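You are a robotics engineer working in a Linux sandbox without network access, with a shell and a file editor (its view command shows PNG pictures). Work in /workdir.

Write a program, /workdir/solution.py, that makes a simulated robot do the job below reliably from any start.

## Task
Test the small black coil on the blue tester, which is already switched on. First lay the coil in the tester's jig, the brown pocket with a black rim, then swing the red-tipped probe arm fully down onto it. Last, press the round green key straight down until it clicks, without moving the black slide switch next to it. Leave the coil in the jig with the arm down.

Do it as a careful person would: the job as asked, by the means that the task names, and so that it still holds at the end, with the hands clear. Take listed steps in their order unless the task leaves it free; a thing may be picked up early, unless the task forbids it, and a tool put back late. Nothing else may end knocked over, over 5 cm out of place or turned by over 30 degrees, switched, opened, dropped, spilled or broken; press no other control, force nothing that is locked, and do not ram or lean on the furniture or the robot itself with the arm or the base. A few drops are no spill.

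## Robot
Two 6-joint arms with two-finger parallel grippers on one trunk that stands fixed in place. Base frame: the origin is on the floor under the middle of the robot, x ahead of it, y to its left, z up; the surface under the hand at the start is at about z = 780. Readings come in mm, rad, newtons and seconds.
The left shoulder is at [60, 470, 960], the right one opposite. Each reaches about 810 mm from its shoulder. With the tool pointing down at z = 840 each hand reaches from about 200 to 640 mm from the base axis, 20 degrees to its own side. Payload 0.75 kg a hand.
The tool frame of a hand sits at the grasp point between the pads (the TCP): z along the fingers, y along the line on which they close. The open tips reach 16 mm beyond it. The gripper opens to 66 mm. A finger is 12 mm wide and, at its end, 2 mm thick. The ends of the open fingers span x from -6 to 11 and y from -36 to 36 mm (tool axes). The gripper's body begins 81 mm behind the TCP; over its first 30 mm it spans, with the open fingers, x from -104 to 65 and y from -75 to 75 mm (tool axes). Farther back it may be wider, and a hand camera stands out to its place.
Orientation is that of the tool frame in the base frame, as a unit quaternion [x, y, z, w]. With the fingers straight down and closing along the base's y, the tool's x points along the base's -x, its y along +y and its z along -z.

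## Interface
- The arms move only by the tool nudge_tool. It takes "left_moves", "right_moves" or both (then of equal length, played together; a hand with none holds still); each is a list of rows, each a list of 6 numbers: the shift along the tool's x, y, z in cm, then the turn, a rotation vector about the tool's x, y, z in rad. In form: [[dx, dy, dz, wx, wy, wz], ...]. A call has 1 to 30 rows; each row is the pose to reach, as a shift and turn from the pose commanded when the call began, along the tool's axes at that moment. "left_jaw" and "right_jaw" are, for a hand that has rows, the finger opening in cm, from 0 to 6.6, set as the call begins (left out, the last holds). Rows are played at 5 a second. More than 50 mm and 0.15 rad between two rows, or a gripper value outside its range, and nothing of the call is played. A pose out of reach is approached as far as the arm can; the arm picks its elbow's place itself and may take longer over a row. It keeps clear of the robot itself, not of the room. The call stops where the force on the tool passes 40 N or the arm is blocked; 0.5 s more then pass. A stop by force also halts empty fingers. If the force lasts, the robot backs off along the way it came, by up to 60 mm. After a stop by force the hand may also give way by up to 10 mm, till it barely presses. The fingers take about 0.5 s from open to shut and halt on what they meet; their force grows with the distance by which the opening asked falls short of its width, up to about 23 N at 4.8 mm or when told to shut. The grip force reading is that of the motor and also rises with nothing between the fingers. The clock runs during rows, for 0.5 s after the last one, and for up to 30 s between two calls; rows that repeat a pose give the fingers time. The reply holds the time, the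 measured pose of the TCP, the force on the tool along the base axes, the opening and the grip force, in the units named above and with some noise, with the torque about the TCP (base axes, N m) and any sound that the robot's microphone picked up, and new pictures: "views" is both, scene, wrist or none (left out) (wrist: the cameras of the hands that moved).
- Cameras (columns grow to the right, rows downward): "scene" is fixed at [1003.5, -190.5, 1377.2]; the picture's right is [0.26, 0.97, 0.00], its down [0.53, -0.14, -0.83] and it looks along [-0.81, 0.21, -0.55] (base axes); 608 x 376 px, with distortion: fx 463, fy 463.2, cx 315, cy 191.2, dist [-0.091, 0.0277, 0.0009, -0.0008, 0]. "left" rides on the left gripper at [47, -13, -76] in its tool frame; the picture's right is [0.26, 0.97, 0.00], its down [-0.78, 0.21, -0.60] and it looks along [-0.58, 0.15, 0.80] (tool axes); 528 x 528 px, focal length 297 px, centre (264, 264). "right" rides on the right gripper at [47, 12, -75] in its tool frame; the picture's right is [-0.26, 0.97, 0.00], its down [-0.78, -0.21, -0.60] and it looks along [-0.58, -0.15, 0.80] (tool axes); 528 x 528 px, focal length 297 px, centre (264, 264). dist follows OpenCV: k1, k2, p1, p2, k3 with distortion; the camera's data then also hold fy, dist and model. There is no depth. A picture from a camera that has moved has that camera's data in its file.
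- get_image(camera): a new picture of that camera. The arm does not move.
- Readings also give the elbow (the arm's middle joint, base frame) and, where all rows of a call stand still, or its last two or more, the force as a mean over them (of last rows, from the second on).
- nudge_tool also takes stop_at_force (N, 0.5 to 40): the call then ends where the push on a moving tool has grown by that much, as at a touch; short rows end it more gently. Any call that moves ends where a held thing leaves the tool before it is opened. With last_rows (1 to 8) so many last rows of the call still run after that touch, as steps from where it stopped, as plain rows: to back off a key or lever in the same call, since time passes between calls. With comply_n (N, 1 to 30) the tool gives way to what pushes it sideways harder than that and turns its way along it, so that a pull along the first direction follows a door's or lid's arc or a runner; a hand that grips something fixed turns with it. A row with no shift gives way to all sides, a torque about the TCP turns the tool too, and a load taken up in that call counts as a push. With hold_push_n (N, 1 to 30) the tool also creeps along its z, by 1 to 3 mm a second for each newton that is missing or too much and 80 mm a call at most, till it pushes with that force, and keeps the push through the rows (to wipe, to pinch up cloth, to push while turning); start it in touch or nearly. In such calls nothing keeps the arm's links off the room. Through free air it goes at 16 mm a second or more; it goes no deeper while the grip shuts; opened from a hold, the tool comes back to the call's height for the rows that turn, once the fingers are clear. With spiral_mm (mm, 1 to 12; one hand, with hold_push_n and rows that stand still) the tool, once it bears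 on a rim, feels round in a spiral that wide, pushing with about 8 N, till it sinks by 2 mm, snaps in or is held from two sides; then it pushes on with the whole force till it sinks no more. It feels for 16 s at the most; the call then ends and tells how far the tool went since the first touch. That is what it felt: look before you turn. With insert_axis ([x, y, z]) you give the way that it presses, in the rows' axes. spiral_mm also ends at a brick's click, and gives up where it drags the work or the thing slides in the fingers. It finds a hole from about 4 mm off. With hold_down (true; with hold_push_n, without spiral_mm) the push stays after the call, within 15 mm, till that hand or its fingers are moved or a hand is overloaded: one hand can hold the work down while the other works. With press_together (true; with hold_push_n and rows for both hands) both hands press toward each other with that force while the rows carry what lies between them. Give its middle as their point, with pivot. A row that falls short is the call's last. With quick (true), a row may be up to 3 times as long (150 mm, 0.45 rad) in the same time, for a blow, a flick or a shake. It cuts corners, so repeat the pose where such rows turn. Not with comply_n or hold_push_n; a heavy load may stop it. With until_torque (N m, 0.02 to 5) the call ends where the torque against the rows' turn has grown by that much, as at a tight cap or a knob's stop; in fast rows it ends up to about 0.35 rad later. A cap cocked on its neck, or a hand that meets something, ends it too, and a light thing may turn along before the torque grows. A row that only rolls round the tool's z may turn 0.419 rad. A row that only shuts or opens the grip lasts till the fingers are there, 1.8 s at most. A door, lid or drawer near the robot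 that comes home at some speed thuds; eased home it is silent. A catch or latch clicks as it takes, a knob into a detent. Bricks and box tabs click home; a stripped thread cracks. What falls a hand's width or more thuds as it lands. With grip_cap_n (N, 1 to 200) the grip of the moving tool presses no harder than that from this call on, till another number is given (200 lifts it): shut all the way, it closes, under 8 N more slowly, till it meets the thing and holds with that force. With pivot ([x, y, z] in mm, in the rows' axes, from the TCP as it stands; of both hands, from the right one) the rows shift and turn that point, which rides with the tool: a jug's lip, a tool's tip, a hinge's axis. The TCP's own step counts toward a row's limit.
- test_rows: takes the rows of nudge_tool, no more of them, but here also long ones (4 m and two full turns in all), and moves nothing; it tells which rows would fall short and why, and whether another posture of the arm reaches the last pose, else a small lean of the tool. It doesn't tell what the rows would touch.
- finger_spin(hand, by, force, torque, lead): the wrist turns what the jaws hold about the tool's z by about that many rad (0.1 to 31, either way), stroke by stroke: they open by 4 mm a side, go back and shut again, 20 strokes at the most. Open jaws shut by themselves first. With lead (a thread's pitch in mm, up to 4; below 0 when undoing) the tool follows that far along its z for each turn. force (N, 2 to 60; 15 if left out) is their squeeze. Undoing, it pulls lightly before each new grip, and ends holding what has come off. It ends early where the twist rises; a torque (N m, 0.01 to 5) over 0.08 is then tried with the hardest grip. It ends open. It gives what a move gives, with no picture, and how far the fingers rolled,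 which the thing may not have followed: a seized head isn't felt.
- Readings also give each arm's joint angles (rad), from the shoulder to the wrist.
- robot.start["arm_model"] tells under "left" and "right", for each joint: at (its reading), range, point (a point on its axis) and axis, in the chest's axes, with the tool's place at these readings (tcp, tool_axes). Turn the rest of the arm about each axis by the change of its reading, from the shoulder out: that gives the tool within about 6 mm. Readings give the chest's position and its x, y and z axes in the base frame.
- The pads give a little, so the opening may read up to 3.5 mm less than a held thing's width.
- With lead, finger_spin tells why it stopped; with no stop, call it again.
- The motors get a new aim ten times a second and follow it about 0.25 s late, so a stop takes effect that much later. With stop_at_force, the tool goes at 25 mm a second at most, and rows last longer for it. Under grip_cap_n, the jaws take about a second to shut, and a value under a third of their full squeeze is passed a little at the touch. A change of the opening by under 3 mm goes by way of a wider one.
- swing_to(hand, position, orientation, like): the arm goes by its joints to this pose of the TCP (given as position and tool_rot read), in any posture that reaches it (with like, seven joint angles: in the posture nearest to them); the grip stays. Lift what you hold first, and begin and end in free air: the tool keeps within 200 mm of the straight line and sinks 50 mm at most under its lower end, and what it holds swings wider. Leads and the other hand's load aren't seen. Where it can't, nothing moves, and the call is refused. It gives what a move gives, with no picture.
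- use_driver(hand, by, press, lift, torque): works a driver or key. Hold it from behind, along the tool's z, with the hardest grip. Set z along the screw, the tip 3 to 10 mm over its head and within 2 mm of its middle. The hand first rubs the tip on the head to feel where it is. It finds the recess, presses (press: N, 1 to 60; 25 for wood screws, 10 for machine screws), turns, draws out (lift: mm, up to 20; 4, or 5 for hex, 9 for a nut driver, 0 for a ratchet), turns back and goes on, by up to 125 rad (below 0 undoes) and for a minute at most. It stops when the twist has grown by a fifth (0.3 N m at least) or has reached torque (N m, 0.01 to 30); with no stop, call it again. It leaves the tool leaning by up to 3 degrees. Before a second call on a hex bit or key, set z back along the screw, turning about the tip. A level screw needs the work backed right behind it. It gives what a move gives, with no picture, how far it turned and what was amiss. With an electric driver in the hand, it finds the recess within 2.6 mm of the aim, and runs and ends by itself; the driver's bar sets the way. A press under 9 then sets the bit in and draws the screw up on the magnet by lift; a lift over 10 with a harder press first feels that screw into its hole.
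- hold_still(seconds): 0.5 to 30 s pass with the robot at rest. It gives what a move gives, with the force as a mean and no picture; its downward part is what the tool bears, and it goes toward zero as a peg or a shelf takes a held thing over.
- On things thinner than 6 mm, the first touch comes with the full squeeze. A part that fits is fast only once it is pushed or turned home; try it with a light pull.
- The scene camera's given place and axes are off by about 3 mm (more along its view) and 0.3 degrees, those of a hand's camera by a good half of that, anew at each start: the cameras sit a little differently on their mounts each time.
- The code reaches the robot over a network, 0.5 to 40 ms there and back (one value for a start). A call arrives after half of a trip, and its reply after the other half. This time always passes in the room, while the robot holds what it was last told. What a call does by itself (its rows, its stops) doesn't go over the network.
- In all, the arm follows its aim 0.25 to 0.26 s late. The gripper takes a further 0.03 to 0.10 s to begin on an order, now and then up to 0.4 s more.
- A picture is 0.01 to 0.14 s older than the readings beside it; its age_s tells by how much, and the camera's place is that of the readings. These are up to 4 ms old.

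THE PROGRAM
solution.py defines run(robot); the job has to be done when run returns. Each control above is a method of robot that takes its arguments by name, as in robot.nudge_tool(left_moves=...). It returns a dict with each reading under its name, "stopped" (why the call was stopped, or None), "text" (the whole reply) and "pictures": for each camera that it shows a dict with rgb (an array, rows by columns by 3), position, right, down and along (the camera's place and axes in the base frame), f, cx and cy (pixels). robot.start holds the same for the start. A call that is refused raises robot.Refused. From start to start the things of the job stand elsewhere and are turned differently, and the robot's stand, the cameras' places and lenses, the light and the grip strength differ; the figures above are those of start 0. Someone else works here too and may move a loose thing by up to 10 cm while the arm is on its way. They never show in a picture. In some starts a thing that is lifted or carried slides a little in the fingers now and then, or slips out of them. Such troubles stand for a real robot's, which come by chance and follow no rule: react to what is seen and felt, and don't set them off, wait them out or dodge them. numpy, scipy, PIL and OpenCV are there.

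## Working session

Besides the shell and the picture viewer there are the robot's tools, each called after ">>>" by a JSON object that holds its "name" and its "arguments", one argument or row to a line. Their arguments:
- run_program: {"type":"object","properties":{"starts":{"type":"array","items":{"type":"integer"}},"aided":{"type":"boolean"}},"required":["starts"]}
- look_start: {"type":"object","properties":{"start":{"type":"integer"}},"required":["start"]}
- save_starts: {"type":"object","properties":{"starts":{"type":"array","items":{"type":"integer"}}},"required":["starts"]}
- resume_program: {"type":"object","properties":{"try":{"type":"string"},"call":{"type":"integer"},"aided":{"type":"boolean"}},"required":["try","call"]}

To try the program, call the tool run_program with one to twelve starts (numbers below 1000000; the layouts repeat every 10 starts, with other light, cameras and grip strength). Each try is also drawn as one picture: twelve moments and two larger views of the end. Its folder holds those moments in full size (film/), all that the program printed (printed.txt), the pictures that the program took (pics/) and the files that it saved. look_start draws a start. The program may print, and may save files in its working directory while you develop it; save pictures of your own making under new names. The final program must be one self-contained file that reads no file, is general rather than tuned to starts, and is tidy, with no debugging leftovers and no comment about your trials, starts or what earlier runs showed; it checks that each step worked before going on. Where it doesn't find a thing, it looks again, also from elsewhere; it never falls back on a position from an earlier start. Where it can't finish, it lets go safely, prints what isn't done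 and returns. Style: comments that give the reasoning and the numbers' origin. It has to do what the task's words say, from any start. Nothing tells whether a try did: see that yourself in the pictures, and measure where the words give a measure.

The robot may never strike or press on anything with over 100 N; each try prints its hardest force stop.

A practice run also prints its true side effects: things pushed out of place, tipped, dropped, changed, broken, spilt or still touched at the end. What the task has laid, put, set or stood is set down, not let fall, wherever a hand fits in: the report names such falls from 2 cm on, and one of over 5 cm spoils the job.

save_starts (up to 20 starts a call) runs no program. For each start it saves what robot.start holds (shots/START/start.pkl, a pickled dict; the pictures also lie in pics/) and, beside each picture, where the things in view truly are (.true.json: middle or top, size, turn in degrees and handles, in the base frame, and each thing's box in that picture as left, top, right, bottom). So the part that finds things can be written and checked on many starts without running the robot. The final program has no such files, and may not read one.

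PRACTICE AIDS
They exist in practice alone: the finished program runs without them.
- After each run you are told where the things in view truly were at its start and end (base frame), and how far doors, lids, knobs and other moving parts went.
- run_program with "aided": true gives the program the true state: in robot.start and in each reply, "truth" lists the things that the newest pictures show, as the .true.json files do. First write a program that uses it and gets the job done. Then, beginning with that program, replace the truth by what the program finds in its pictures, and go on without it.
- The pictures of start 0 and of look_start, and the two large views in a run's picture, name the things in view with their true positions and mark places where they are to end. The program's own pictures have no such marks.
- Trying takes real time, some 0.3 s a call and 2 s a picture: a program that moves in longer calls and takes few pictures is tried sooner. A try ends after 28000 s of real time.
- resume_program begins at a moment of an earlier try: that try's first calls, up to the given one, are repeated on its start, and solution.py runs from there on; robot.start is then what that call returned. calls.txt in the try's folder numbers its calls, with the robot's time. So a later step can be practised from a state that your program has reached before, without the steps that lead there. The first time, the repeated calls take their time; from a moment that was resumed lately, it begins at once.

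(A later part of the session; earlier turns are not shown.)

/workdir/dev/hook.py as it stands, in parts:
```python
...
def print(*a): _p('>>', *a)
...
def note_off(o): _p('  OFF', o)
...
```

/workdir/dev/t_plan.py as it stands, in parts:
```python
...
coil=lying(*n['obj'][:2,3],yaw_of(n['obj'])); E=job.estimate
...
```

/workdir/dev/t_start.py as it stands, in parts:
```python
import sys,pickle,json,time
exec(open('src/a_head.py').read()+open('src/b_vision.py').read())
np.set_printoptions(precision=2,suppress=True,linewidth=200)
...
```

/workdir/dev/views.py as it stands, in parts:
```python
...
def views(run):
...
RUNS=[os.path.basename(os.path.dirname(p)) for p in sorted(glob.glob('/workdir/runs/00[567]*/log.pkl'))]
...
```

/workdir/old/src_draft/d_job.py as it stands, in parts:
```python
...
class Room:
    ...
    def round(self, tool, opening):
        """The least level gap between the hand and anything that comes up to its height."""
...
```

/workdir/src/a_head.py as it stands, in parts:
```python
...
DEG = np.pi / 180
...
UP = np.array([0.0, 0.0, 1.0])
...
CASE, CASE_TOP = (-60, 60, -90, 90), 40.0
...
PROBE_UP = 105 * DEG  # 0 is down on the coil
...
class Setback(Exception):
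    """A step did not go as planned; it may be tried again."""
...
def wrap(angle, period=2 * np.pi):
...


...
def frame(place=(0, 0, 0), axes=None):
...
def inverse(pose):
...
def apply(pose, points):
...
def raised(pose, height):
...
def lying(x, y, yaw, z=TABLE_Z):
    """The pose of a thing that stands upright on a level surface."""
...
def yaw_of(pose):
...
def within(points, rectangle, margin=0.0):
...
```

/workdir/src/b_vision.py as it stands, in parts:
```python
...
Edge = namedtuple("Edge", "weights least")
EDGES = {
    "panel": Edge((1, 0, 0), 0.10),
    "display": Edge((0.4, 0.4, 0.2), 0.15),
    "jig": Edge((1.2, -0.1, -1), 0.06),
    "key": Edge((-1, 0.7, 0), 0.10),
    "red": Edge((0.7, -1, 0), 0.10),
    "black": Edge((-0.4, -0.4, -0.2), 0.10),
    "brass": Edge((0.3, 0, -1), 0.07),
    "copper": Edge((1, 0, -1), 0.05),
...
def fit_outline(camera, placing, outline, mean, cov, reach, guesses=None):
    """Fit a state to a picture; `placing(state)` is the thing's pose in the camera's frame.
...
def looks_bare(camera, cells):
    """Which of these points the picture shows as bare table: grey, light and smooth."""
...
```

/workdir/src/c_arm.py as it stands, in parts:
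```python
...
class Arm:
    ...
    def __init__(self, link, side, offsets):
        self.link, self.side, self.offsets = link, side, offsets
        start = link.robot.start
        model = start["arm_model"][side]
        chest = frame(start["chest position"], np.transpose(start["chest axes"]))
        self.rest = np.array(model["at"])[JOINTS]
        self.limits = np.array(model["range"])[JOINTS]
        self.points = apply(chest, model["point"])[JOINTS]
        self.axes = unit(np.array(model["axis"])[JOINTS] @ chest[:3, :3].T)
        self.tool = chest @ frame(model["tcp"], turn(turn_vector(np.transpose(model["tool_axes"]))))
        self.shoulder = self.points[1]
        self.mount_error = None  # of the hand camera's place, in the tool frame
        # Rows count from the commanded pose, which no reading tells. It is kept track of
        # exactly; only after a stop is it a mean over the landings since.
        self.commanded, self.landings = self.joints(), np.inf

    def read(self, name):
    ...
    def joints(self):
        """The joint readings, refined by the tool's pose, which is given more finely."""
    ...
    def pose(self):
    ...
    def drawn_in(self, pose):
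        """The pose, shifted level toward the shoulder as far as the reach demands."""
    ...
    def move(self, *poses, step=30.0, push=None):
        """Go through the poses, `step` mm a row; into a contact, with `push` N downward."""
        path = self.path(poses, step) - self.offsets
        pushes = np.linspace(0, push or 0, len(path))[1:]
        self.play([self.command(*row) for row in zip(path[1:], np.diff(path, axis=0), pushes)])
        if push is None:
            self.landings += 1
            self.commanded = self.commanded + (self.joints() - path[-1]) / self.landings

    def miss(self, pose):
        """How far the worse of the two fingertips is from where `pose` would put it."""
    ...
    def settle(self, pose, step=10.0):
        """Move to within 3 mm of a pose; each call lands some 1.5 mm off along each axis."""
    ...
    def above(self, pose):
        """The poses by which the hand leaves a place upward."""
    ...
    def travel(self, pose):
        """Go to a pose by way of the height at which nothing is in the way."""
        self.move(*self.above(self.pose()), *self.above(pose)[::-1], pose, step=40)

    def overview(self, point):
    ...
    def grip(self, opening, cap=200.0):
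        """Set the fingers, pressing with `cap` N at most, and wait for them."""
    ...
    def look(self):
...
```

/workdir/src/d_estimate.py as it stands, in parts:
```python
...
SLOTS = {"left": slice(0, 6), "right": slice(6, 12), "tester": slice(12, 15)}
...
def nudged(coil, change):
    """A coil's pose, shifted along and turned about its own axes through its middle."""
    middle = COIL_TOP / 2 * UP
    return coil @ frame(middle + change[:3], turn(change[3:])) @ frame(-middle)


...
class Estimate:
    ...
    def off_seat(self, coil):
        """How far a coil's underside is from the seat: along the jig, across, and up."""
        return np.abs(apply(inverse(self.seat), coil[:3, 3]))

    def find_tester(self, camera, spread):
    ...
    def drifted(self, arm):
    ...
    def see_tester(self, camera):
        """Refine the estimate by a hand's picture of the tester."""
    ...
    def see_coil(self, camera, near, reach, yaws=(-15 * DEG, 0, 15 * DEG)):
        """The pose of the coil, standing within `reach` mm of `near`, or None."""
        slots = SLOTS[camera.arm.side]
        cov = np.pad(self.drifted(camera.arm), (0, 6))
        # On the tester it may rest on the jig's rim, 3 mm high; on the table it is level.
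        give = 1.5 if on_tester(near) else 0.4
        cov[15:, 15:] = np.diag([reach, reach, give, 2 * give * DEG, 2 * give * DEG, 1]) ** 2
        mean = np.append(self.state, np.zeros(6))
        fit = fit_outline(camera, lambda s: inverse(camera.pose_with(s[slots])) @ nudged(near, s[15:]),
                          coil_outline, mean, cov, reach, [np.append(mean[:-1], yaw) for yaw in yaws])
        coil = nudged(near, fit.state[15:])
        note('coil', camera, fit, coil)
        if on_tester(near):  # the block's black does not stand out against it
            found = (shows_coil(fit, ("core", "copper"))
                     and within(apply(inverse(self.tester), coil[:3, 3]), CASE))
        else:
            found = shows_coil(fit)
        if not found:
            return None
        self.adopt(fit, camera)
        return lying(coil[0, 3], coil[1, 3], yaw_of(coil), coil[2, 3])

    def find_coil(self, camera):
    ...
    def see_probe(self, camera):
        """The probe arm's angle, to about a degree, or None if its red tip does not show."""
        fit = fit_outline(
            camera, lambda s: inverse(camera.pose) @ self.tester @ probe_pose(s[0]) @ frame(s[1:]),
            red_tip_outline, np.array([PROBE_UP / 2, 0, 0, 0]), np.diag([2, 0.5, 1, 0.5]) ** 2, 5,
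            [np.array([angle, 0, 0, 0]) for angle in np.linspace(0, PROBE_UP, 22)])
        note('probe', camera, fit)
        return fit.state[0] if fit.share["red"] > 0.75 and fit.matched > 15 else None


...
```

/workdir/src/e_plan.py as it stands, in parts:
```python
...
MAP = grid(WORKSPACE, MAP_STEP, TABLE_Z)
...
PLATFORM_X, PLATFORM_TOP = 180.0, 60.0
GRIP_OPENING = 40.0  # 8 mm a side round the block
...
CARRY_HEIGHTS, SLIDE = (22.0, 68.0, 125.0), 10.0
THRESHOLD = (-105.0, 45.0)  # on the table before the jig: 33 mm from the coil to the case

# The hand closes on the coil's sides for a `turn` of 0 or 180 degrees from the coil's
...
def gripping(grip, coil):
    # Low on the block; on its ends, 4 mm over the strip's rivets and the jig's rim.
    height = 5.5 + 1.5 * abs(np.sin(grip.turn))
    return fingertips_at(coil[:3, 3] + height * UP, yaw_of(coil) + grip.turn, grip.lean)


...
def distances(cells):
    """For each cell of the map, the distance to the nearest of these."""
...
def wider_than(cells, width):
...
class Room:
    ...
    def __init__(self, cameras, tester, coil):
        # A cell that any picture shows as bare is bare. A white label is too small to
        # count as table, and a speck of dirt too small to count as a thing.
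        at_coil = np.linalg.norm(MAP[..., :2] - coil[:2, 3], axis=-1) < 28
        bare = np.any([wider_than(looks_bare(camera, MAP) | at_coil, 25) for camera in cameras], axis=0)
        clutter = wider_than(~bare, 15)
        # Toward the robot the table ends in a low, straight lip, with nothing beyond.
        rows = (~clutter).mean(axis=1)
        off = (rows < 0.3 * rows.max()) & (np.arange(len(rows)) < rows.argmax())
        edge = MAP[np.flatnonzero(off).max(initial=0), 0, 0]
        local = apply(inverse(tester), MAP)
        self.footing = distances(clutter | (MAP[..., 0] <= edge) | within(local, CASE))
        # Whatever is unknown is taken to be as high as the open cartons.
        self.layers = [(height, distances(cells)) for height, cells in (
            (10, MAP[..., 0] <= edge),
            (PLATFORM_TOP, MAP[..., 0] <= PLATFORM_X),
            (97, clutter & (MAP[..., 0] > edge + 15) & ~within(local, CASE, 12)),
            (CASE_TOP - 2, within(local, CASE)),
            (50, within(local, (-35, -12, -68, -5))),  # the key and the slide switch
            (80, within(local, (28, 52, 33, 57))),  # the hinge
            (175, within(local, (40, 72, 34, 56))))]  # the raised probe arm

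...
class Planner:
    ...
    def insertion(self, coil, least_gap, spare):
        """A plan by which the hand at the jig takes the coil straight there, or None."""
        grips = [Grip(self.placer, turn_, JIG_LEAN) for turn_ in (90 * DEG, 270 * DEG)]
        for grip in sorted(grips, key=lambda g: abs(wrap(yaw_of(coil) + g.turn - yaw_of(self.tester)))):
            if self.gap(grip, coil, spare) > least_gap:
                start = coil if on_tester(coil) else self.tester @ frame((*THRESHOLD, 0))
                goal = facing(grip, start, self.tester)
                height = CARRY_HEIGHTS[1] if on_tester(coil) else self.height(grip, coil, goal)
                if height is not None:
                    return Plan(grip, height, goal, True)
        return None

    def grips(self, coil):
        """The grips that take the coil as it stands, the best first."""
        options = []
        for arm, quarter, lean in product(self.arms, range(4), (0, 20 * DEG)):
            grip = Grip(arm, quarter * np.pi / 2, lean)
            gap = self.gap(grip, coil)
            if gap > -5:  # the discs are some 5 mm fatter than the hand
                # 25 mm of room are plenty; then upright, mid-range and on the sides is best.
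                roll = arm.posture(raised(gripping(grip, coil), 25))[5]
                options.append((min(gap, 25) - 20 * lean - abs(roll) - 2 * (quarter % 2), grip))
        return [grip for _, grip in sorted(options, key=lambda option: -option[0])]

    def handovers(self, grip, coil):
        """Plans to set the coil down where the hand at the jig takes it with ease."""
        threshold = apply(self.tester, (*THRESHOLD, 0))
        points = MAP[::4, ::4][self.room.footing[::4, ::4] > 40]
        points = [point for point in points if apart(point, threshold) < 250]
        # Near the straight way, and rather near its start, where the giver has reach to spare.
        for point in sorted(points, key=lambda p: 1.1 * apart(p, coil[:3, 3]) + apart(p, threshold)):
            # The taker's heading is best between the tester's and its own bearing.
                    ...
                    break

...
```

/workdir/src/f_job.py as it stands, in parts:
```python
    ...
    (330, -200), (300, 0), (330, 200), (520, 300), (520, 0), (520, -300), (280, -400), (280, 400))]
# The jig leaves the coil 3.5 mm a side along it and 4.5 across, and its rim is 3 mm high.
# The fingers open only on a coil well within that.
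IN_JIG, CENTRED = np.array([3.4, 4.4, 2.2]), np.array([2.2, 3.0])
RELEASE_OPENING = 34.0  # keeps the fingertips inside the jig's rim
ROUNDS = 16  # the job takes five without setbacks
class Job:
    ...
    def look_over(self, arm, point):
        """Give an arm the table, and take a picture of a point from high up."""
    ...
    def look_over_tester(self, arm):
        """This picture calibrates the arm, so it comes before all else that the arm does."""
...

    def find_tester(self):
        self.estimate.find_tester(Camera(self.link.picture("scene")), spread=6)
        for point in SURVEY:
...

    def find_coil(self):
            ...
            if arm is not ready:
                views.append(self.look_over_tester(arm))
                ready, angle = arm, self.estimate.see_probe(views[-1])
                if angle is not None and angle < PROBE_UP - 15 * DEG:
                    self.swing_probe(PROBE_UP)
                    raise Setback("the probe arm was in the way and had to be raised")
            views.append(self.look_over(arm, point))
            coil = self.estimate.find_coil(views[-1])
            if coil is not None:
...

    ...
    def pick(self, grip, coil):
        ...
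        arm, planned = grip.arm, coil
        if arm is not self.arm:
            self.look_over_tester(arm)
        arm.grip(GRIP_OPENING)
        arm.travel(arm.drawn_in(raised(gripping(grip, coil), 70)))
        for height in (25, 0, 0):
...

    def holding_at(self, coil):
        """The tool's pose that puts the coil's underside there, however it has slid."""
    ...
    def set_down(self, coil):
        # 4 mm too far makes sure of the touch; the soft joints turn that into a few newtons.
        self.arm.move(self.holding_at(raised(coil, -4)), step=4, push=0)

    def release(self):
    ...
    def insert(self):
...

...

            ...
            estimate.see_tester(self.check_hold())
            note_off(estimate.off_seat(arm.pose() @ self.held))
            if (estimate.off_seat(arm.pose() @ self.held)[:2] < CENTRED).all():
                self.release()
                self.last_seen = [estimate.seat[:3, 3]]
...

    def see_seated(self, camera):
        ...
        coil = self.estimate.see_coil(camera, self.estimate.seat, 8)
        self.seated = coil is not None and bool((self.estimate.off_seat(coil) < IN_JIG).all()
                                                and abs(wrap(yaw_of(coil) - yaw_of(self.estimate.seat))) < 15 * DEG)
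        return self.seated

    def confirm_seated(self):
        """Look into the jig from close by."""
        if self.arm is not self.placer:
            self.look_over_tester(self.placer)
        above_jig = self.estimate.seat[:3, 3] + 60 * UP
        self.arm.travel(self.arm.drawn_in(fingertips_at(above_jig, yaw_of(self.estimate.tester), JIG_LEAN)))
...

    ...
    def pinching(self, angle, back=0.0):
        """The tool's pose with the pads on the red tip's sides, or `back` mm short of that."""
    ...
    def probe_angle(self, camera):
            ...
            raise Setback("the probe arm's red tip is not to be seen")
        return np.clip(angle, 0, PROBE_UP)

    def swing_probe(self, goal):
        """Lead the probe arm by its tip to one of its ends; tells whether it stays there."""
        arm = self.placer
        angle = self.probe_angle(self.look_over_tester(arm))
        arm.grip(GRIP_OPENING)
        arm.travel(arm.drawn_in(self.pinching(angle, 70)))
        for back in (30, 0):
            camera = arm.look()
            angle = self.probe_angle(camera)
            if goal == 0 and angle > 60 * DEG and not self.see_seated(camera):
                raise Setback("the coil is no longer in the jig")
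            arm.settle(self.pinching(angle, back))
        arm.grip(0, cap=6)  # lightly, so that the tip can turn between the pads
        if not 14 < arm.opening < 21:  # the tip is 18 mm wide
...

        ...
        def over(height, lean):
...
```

```bash
cd /workdir && cat dev/t_coil.py; cat > dev/t_brass2.py <<'E'
exec(open('/workdir/dev/views.py').read())
V=[];H=[]
for run in RUNS+['009_start0','009_start1']:
  prev=None
  for v in views(run):
    T=v.truth['pulser coil']
    if 'coil' in v.tags and T['centre'][2]<795:
        n=[n for t,n in v.notes if t=='coil'][-1]
        if n['share']['black']>.8 and n['share']['copper']>.6: V.append((v.cam,lying(*n['obj'][:2,3],yaw_of(n['obj'])),T['yaw']))
    if 'held' in v.tags:
        n=[n for t,n in v.notes if t=='held'][0]
        if prev is None: prev=n['obj']
        tool=v.cam.pose@inverse(v.cam.mount)
        H.append((v.cam,prev,apply(inverse(tool),T['centre']),'tester' in v.tags,run))
    else: prev=None
print(len(V),len(H))
for w,l in (((0.3,0,-1),.07),((-.5,1.5,-1),.07),((-.3,1.3,-1),.06),((-.2,1.2,-1),.06),((-.2,1.2,-.8),.06)):
    EDGES['brass']=Edge(w,l); S=[];Y=[]
    for cam,c,yaw in V:
        fit=fit_outline(cam,lambda s: inverse(cam.pose)@nudged(c,s),coil_outline,np.zeros(6),np.diag([15,15,.4,.8*DEG,.8*DEG,1])**2,10)
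        S.append([fit.share[k] for k in('brass','black','core','copper')]); Y.append(wrap(yaw_of(nudged(c,fit.state))-yaw*DEG,np.pi)/DEG)
    print(w,'table',np.mean(S,0).round(2),np.min(S,0).round(2),'yaw',np.mean(Y).round(1),np.std(Y).round(1))
    for T in(False,True):
      S=[];E=[]
      for cam,held,c,t,run in H:
        if t!=T: continue
        across=np.abs(held[1,:3]); spread=np.append(4-3*across,(2+3*across)*DEG)
        fit=fit_outline(cam,lambda s: inverse(cam.mount)@nudged(held,s),coil_outline,np.zeros(6),np.diag(spread)**2,9)
        S.append([fit.share[k] for k in('brass','black','core','copper')]); E.append(nudged(held,fit.state)[:3,3]-held[:3,3])
      print('    held',T,np.mean(S,0).round(2),np.min(S,0).round(2),'median change',np.median(E,0).round(1),np.median(np.abs(E-np.median(E,0)),0).round(1))
E
python3 dev/t_brass2.py
```

```text
exec(open('/workdir/dev/views.py').read())
from multiprocessing import Pool
def work(run):
    out=[]
    for v in views(run):
        if 'held' in v.tags or 'probe' in v.tags or 'jig' in v.tags: continue
        cam=v.cam; T=v.truth['pulser coil']
        for sc,pt in spot_dark_blocks(cam,TABLE_Z)[:4]:
            pose=lying(*pt[:2],0); t0=time.time()
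            fit=fit_outline(cam,lambda s: inverse(cam.pose)@nudged(pose,s),coil_outline,np.zeros(6),np.diag([15,15,2,2*DEG,2*DEG,3])**2,15,[np.array([0,0,0,0,0,y]) for y in np.arange(12)*15*DEG])
            P=nudged(pose,fit.state); e=P[:2,3]-T['centre'][:2]; ey=wrap(yaw_of(P)-T['yaw']*DEG,np.pi)/DEG
            out.append((run,v.i+1,np.linalg.norm(pt[:2]-T['centre'][:2]),np.linalg.norm(cam.pose[:3,3]-P[:3,3]),e,ey,fit.share,time.time()-t0,sc))
    return out
with Pool(4) as p: R=sum(p.map(work,RUNS),[])
pickle.dump(R,open('/workdir/dev/tc.pkl','wb'))
f=lambda r: f"{r[0][4:]}:{r[1]} d{r[3]:.0f} e{r[4].round(1)} y{r[5]:.0f} "+' '.join(f"{r[6][k]:.2f}" for k in('black','brass','copper','core'))+f" t{r[7]:.2f} s{r[8]:.2f}"
m=lambda r:(r[6]['black']*2+r[6]['brass']+r[6]['copper']+r[6]['core'])/5
pos=sorted([r for r in R if r[2]<22],key=m); neg=sorted([r for r in R if r[2]>=22],key=lambda r:-m(r))
print(len(pos),len(neg))
for r in pos[:16]: print('+',f"{m(r):.2f}",f(r))
for r in neg[:10]: print('-',f"{m(r):.2f}",f(r))
print('yaw err',np.percentile([abs(r[5]) for r in pos],[50,90,100]))
132 84
(0.3, 0, -1) table [0.81 0.97 1.   0.94] [0.07 0.78 0.92 0.7 ] yaw 0.3 0.7
    held False [0.68 0.94 1.   0.84] [0.   0.75 0.83 0.57] median change [-0.1 -0.   0.3] [0.2 0.2 0.4]
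    held True [0.18 0.9  0.99 0.87] [0.   0.7  0.92 0.5 ] median change [-0.7  0.3  1.6] [0.3 0.1 0.4]
(-0.5, 1.5, -1) table [0.58 0.97 1.   0.94] [0.   0.79 0.92 0.65] yaw 0.2 0.7
    held False [0.66 0.93 1.   0.83] [0.   0.56 0.92 0.43] median change [ 0.1 -0.  -0. ] [0.3 0.2 0.4]
    held True [0.61 0.91 1.   0.84] [0.25 0.68 0.92 0.5 ] median change [-0.4  0.3  1.5] [0.3 0.2 0.5]
(-0.3, 1.3, -1) table [0.75 0.97 1.   0.94] [0.14 0.79 0.92 0.65] yaw 0.3 0.8
    held False [0.75 0.92 1.   0.84] [0.   0.52 0.92 0.5 ] median change [ 0.1  0.  -0.1] [0.3 0.2 0.4]
    held True [0.62 0.91 1.   0.83] [0.33 0.68 0.92 0.5 ] median change [-0.4  0.3  1.5] [0.3 0.2 0.5]
(-0.2, 1.2, -1) table [0.77 0.97 1.   0.94] [0.2  0.79 0.92 0.65] yaw 0.3 0.8
    held False [0.75 0.92 1.   0.84] [0.   0.52 0.83 0.5 ] median change [ 0.2 -0.  -0.1] [0.3 0.2 0.4]
    held True [0.59 0.92 1.   0.84] [0.11 0.69 0.92 0.5 ] median change [-0.4  0.3  1.5] [0.3 0.2 0.5]
(-0.2, 1.2, -0.8) table [0.5  0.97 1.   0.94] [0.   0.79 0.75 0.65] yaw 0.2 0.7
    held False [0.65 0.93 1.   0.85] [0.   0.72 1.   0.6 ] median change [ 0.  -0.   0.1] [0.3 0.2 0.4]
    held True [0.69 0.91 1.   0.83] [0.38 0.71 1.   0.57] median change [-0.4  0.3  1.4] [0.3 0.2 0.5]
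```

```bash
cd /workdir && python3 - <<'E'
import re
def sub(path, a, b):
    s=open(path).read(); assert s.count(a)==1,(path,a,s.count(a)); open(path,'w').write(s.replace(a,b))
sub('src/b_vision.py','"brass": Edge((0.3, 0, -1), 0.07),','"brass": Edge((-0.35, 1.35, -1), 0.065),')
# arm: learn the landing error
sub('src/c_arm.py','''        # Rows count from the commanded pose, which no reading tells. It is kept track of
        # exactly; only after a stop is it a mean over the landings since.
        self.commanded, self.landings = self.joints(), np.inf
''','''        # Rows count from the commanded pose, which no reading tells. It is kept track of,
        # and corrected by how the last few moves landed, which also takes up the sag.
        self.commanded, self.landings = self.joints(), 0
''')
sub('src/c_arm.py','''            self.landings += 1
''','''            self.landings = min(self.landings + 1, 3)
''')
sub('src/c_arm.py','''        self.move(*self.above(self.pose()), *self.above(pose)[::-1], pose, step=40)
''','''        detour = self.above(self.pose()) + self.above(pose)[::-1] if self.miss(pose) > 20 else []
        self.move(*detour, pose, step=40)
''')
# estimate: keep the coil's tilt
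sub('src/d_estimate.py','''        slots = SLOTS[camera.arm.side]
        cov = np.pad(self.drifted(camera.arm), (0, 6))
''','''        slots, near = SLOTS[camera.arm.side], lying(*near[:2, 3], yaw_of(near), near[2, 3])
        cov = np.pad(self.drifted(camera.arm), (0, 6))
''')
sub('src/d_estimate.py','''        return lying(coil[0, 3], coil[1, 3], yaw_of(coil), coil[2, 3])
''','''        return coil
''')
# plan
sub('src/e_plan.py','''    # Low on the block; on its ends, 4 mm over the strip's rivets and the jig's rim.
    height = 5.5 + 1.5 * abs(np.sin(grip.turn))
''','''    # Low on the block; on its ends, 5 mm over the strip's rivets and the jig's rim.
    height = 5.5 + 2.5 * abs(np.sin(grip.turn))
''')
sub('src/e_plan.py','''        # A cell that any picture shows as bare is bare. A white label is too small to
        # count as table, and a speck of dirt too small to count as a thing.
        at_coil = np.linalg.norm(MAP[..., :2] - coil[:2, 3], axis=-1) < 28
        bare = np.any([wider_than(looks_bare(camera, MAP) | at_coil, 25) for camera in cameras], axis=0)
        clutter = wider_than(~bare, 15)
''','''        at_coil = np.linalg.norm(MAP[..., :2] - coil[:2, 3], axis=-1) < 28

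        def filled(height):
            # A point is free if any picture shows bare table through it. A white label
            # is too small to count as table.
            return ~np.any([wider_than(looks_bare(camera, MAP + height * UP) | at_coil, 25)
                            for camera in cameras], axis=0)

        clutter = wider_than(filled(0), 15)  # a speck of dirt is no thing
        tall = wider_than(clutter & filled(30), 20)
''')
sub('src/e_plan.py','''        # Whatever is unknown is taken to be as high as the open cartons.
        self.layers = [(height, distances(cells)) for height, cells in (
            (10, MAP[..., 0] <= edge),
            (PLATFORM_TOP, MAP[..., 0] <= PLATFORM_X),
            (97, clutter & (MAP[..., 0] > edge + 15) & ~within(local, CASE, 12)),
''','''        elsewhere = (MAP[..., 0] > edge + 15) & ~within(local, CASE, 12)
        self.layers = [(height, distances(cells)) for height, cells in (
            (10, MAP[..., 0] <= edge),
            (PLATFORM_TOP, MAP[..., 0] <= PLATFORM_X),
            (30, clutter & elsewhere),
            (97, tall & elsewhere),  # taken to be as high as the open cartons
''')
sub('src/e_plan.py','''            if gap > -5:  # the discs are some 5 mm fatter than the hand
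''','''            if gap > -15:  # the discs are some 5 mm fatter than the hand, and so is the clutter
''')
sub('src/e_plan.py','''THRESHOLD = (-105.0, 45.0)  # on the table before the jig: 33 mm from the coil to the case
''','''# In the tester's frame: the table before the jig, 33 mm from the coil to the case, and
# the middle of the bare strip before the tester, which the case hides from the scene camera.
THRESHOLD, FORECOURT = (-105.0, 45.0, 0.0), (-120.0, -20.0, 0.0)
''')
sub('src/e_plan.py','self.tester @ frame((*THRESHOLD, 0))','self.tester @ frame(THRESHOLD)')
sub('src/e_plan.py','apply(self.tester, (*THRESHOLD, 0))','apply(self.tester, THRESHOLD)')
# job
sub('src/f_job.py','''# The jig leaves the coil 3.5 mm a side along it and 4.5 across, and its rim is 3 mm high.
# The fingers open only on a coil well within that.
IN_JIG, CENTRED = np.array([3.4, 4.4, 2.2]), np.array([2.2, 3.0])
''','''# The jig leaves the coil 3.5 mm a side along it and 4.5 across, which a picture tells to
# 0.6 mm. The fingers open only on a coil within half of that.
IN_JIG, CENTRED = np.array([4.1, 5.1]), np.array([1.8, 2.5])
''')
sub('src/f_job.py','''    def find_tester(self):
''','''    def take_turn(self, arm):
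        if arm is not self.arm or arm not in self.estimate.calibrated:
            self.look_over_tester(arm)

    def find_tester(self):
''')
sub('src/f_job.py','''                    raise Setback("the probe arm was in the way and had to be raised")
''','''                    raise Setback("the probe arm was in the way and had to be raised")
                views.append(self.look_over(arm, apply(self.estimate.tester, FORECOURT)))
''')
sub('src/f_job.py','''        if arm is not self.arm:
            self.look_over_tester(arm)
        arm.grip(GRIP_OPENING)
        arm.travel(arm.drawn_in(raised(gripping''','''        self.take_turn(arm)
        arm.grip(GRIP_OPENING)
        arm.travel(arm.drawn_in(raised(gripping''')
sub('src/f_job.py','''        # 4 mm too far makes sure of the touch; the soft joints turn that into a few newtons.
        self.arm.move(self.holding_at(raised(coil, -4)), step=4, push=0)
''','''        # 6 mm too far makes sure of the touch; the soft joints turn that into some 5 N.
        self.arm.move(self.holding_at(raised(coil, -6)), step=4, push=0)
''')
sub('src/f_job.py','''        self.seated = coil is not None and bool((self.estimate.off_seat(coil) < IN_JIG).all()
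                                                and abs(wrap(yaw_of(coil) - yaw_of(self.estimate.seat))) < 15 * DEG)
''','''        # With an end or a side on the rim, it would lean by 5 degrees or more.
        self.seated = (coil is not None and all(self.estimate.off_seat(coil) < IN_JIG)
                       and coil[2, 2] > np.cos(3 * DEG)
                       and abs(wrap(yaw_of(coil) - yaw_of(self.estimate.seat))) < 30 * DEG)
''')
sub('src/f_job.py','''            if (estimate.off_seat(arm.pose() @ self.held)[:2] < CENTRED).all():
''','''            if all(estimate.off_seat(arm.pose() @ self.held) < CENTRED):
''')
sub('src/f_job.py','note_off(estimate.off_seat(arm.pose() @ self.held))','note_off(apply(inverse(estimate.seat), (arm.pose() @ self.held)[:3, 3]))')
sub('src/d_estimate.py','''        """How far a coil's underside is from the seat: along the jig, across, and up."""
        return np.abs(apply(inverse(self.seat), coil[:3, 3]))
''','''        """How far a coil is from the seat, along the jig and across it."""
        return np.abs(apply(inverse(self.seat), coil[:3, 3])[:2])
''')
sub('src/f_job.py','''        if self.arm is not self.placer:
            self.look_over_tester(self.placer)
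''','''        self.take_turn(self.placer)
''')
sub('src/f_job.py','''    def swing_probe(self, goal):
        """Lead the probe arm by its tip to one of its ends; tells whether it stays there."""
        arm = self.placer
        angle = self.probe_angle(self.look_over_tester(arm))
        arm.grip(GRIP_OPENING)
        arm.travel(arm.drawn_in(self.pinching(angle, 70)))
        for back in (30, 0):
            camera = arm.look()
            angle = self.probe_angle(camera)
            if goal == 0 and angle > 60 * DEG and not self.see_seated(camera):
                raise Setback("the coil is no longer in the jig")
            arm.settle(self.pinching(angle, back))
''','''    def approach_probe(self):
        """Wait outside the probe arm's arc, where all of it shows between the fingers."""
        self.take_turn(self.placer)
        self.arm.grip(GRIP_OPENING)
        for guess in (PROBE_UP, PROBE_UP / 2, 0):
            self.arm.travel(self.arm.drawn_in(self.pinching(guess, 70)))
            camera = self.arm.look()
            self.estimate.see_tester(camera)
            angle = self.estimate.see_probe(camera)
            if angle is not None:
                return angle, camera
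        raise Setback("the probe arm's red tip is nowhere to be seen")

    def swing_probe(self, goal):
        """Lead the probe arm by its tip to one of its ends; tells whether it stays there."""
        angle, camera = self.approach_probe()
        if goal == 0 and angle > 60 * DEG and not (self.see_seated(camera) or self.confirm_seated()):
            raise Setback("the coil is no longer in the jig")
        arm = self.arm
        arm.travel(arm.drawn_in(self.pinching(angle, 70)))
        arm.settle(self.pinching(angle, 30))
        angle = self.probe_angle(arm.look())
        arm.settle(self.pinching(angle))
''')
sub('src/f_job.py','''        self.look_over_tester(arm)
        arm.grip(GRIP_OPENING)
        arm.travel(arm.drawn_in(over(50, lean)))
''','''        self.take_turn(arm)
        arm.grip(GRIP_OPENING)
        arm.travel(arm.drawn_in(over(50, lean)))
''')
sub('src/d_estimate.py',"return fit.state[0] if fit.share[\"red\"] > 0.75 and fit.matched > 15 else None",
 "found = fit.share[\"red\"] > 0.75 and fit.matched > 15\n        return np.clip(fit.state[0], 0, PROBE_UP) if found else None")
sub('src/f_job.py',"        return np.clip(angle, 0, PROBE_UP)\n","        return angle\n")
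E
./build.sh dev; python3 dev/t_plan.py 009_start0 7 | head; python3 dev/t_stress.py 2>&1 | cut -c1-250
```

```text
right 0 0 gap 42.0 handovers 1
right 0 20 gap 27.0 handovers 1
right 1 0 gap 48.0 handovers 1
right 1 20 gap -17.0 handovers 1
right 2 0 gap 39.9 handovers 1
right 2 20 gap 2.0 handovers 0
right 3 0 gap 36.0 handovers 1
right 3 20 gap 50.0 handovers 1
007_start2 fail [] max t 0.5
007_start3 fail [] max t 0.3
007_start7 fail [] max t 0.4
007_start8 fail [] max t 0.4
006_start0 fail [] max t 0.3
007_start1 fail [] max t 0.5
007_start4 fail [] max t 0.4
007_start5 fail [(array([486., -63.]), -28, 0, np.float32(26.968998)), (array([486., -66.]), 126, 0, np.float32(26.968998)), (array([481., -53.]), 63, 0, np.float32(25.0))] max t 0.7
007_start9 fail [] max t 0.4
```

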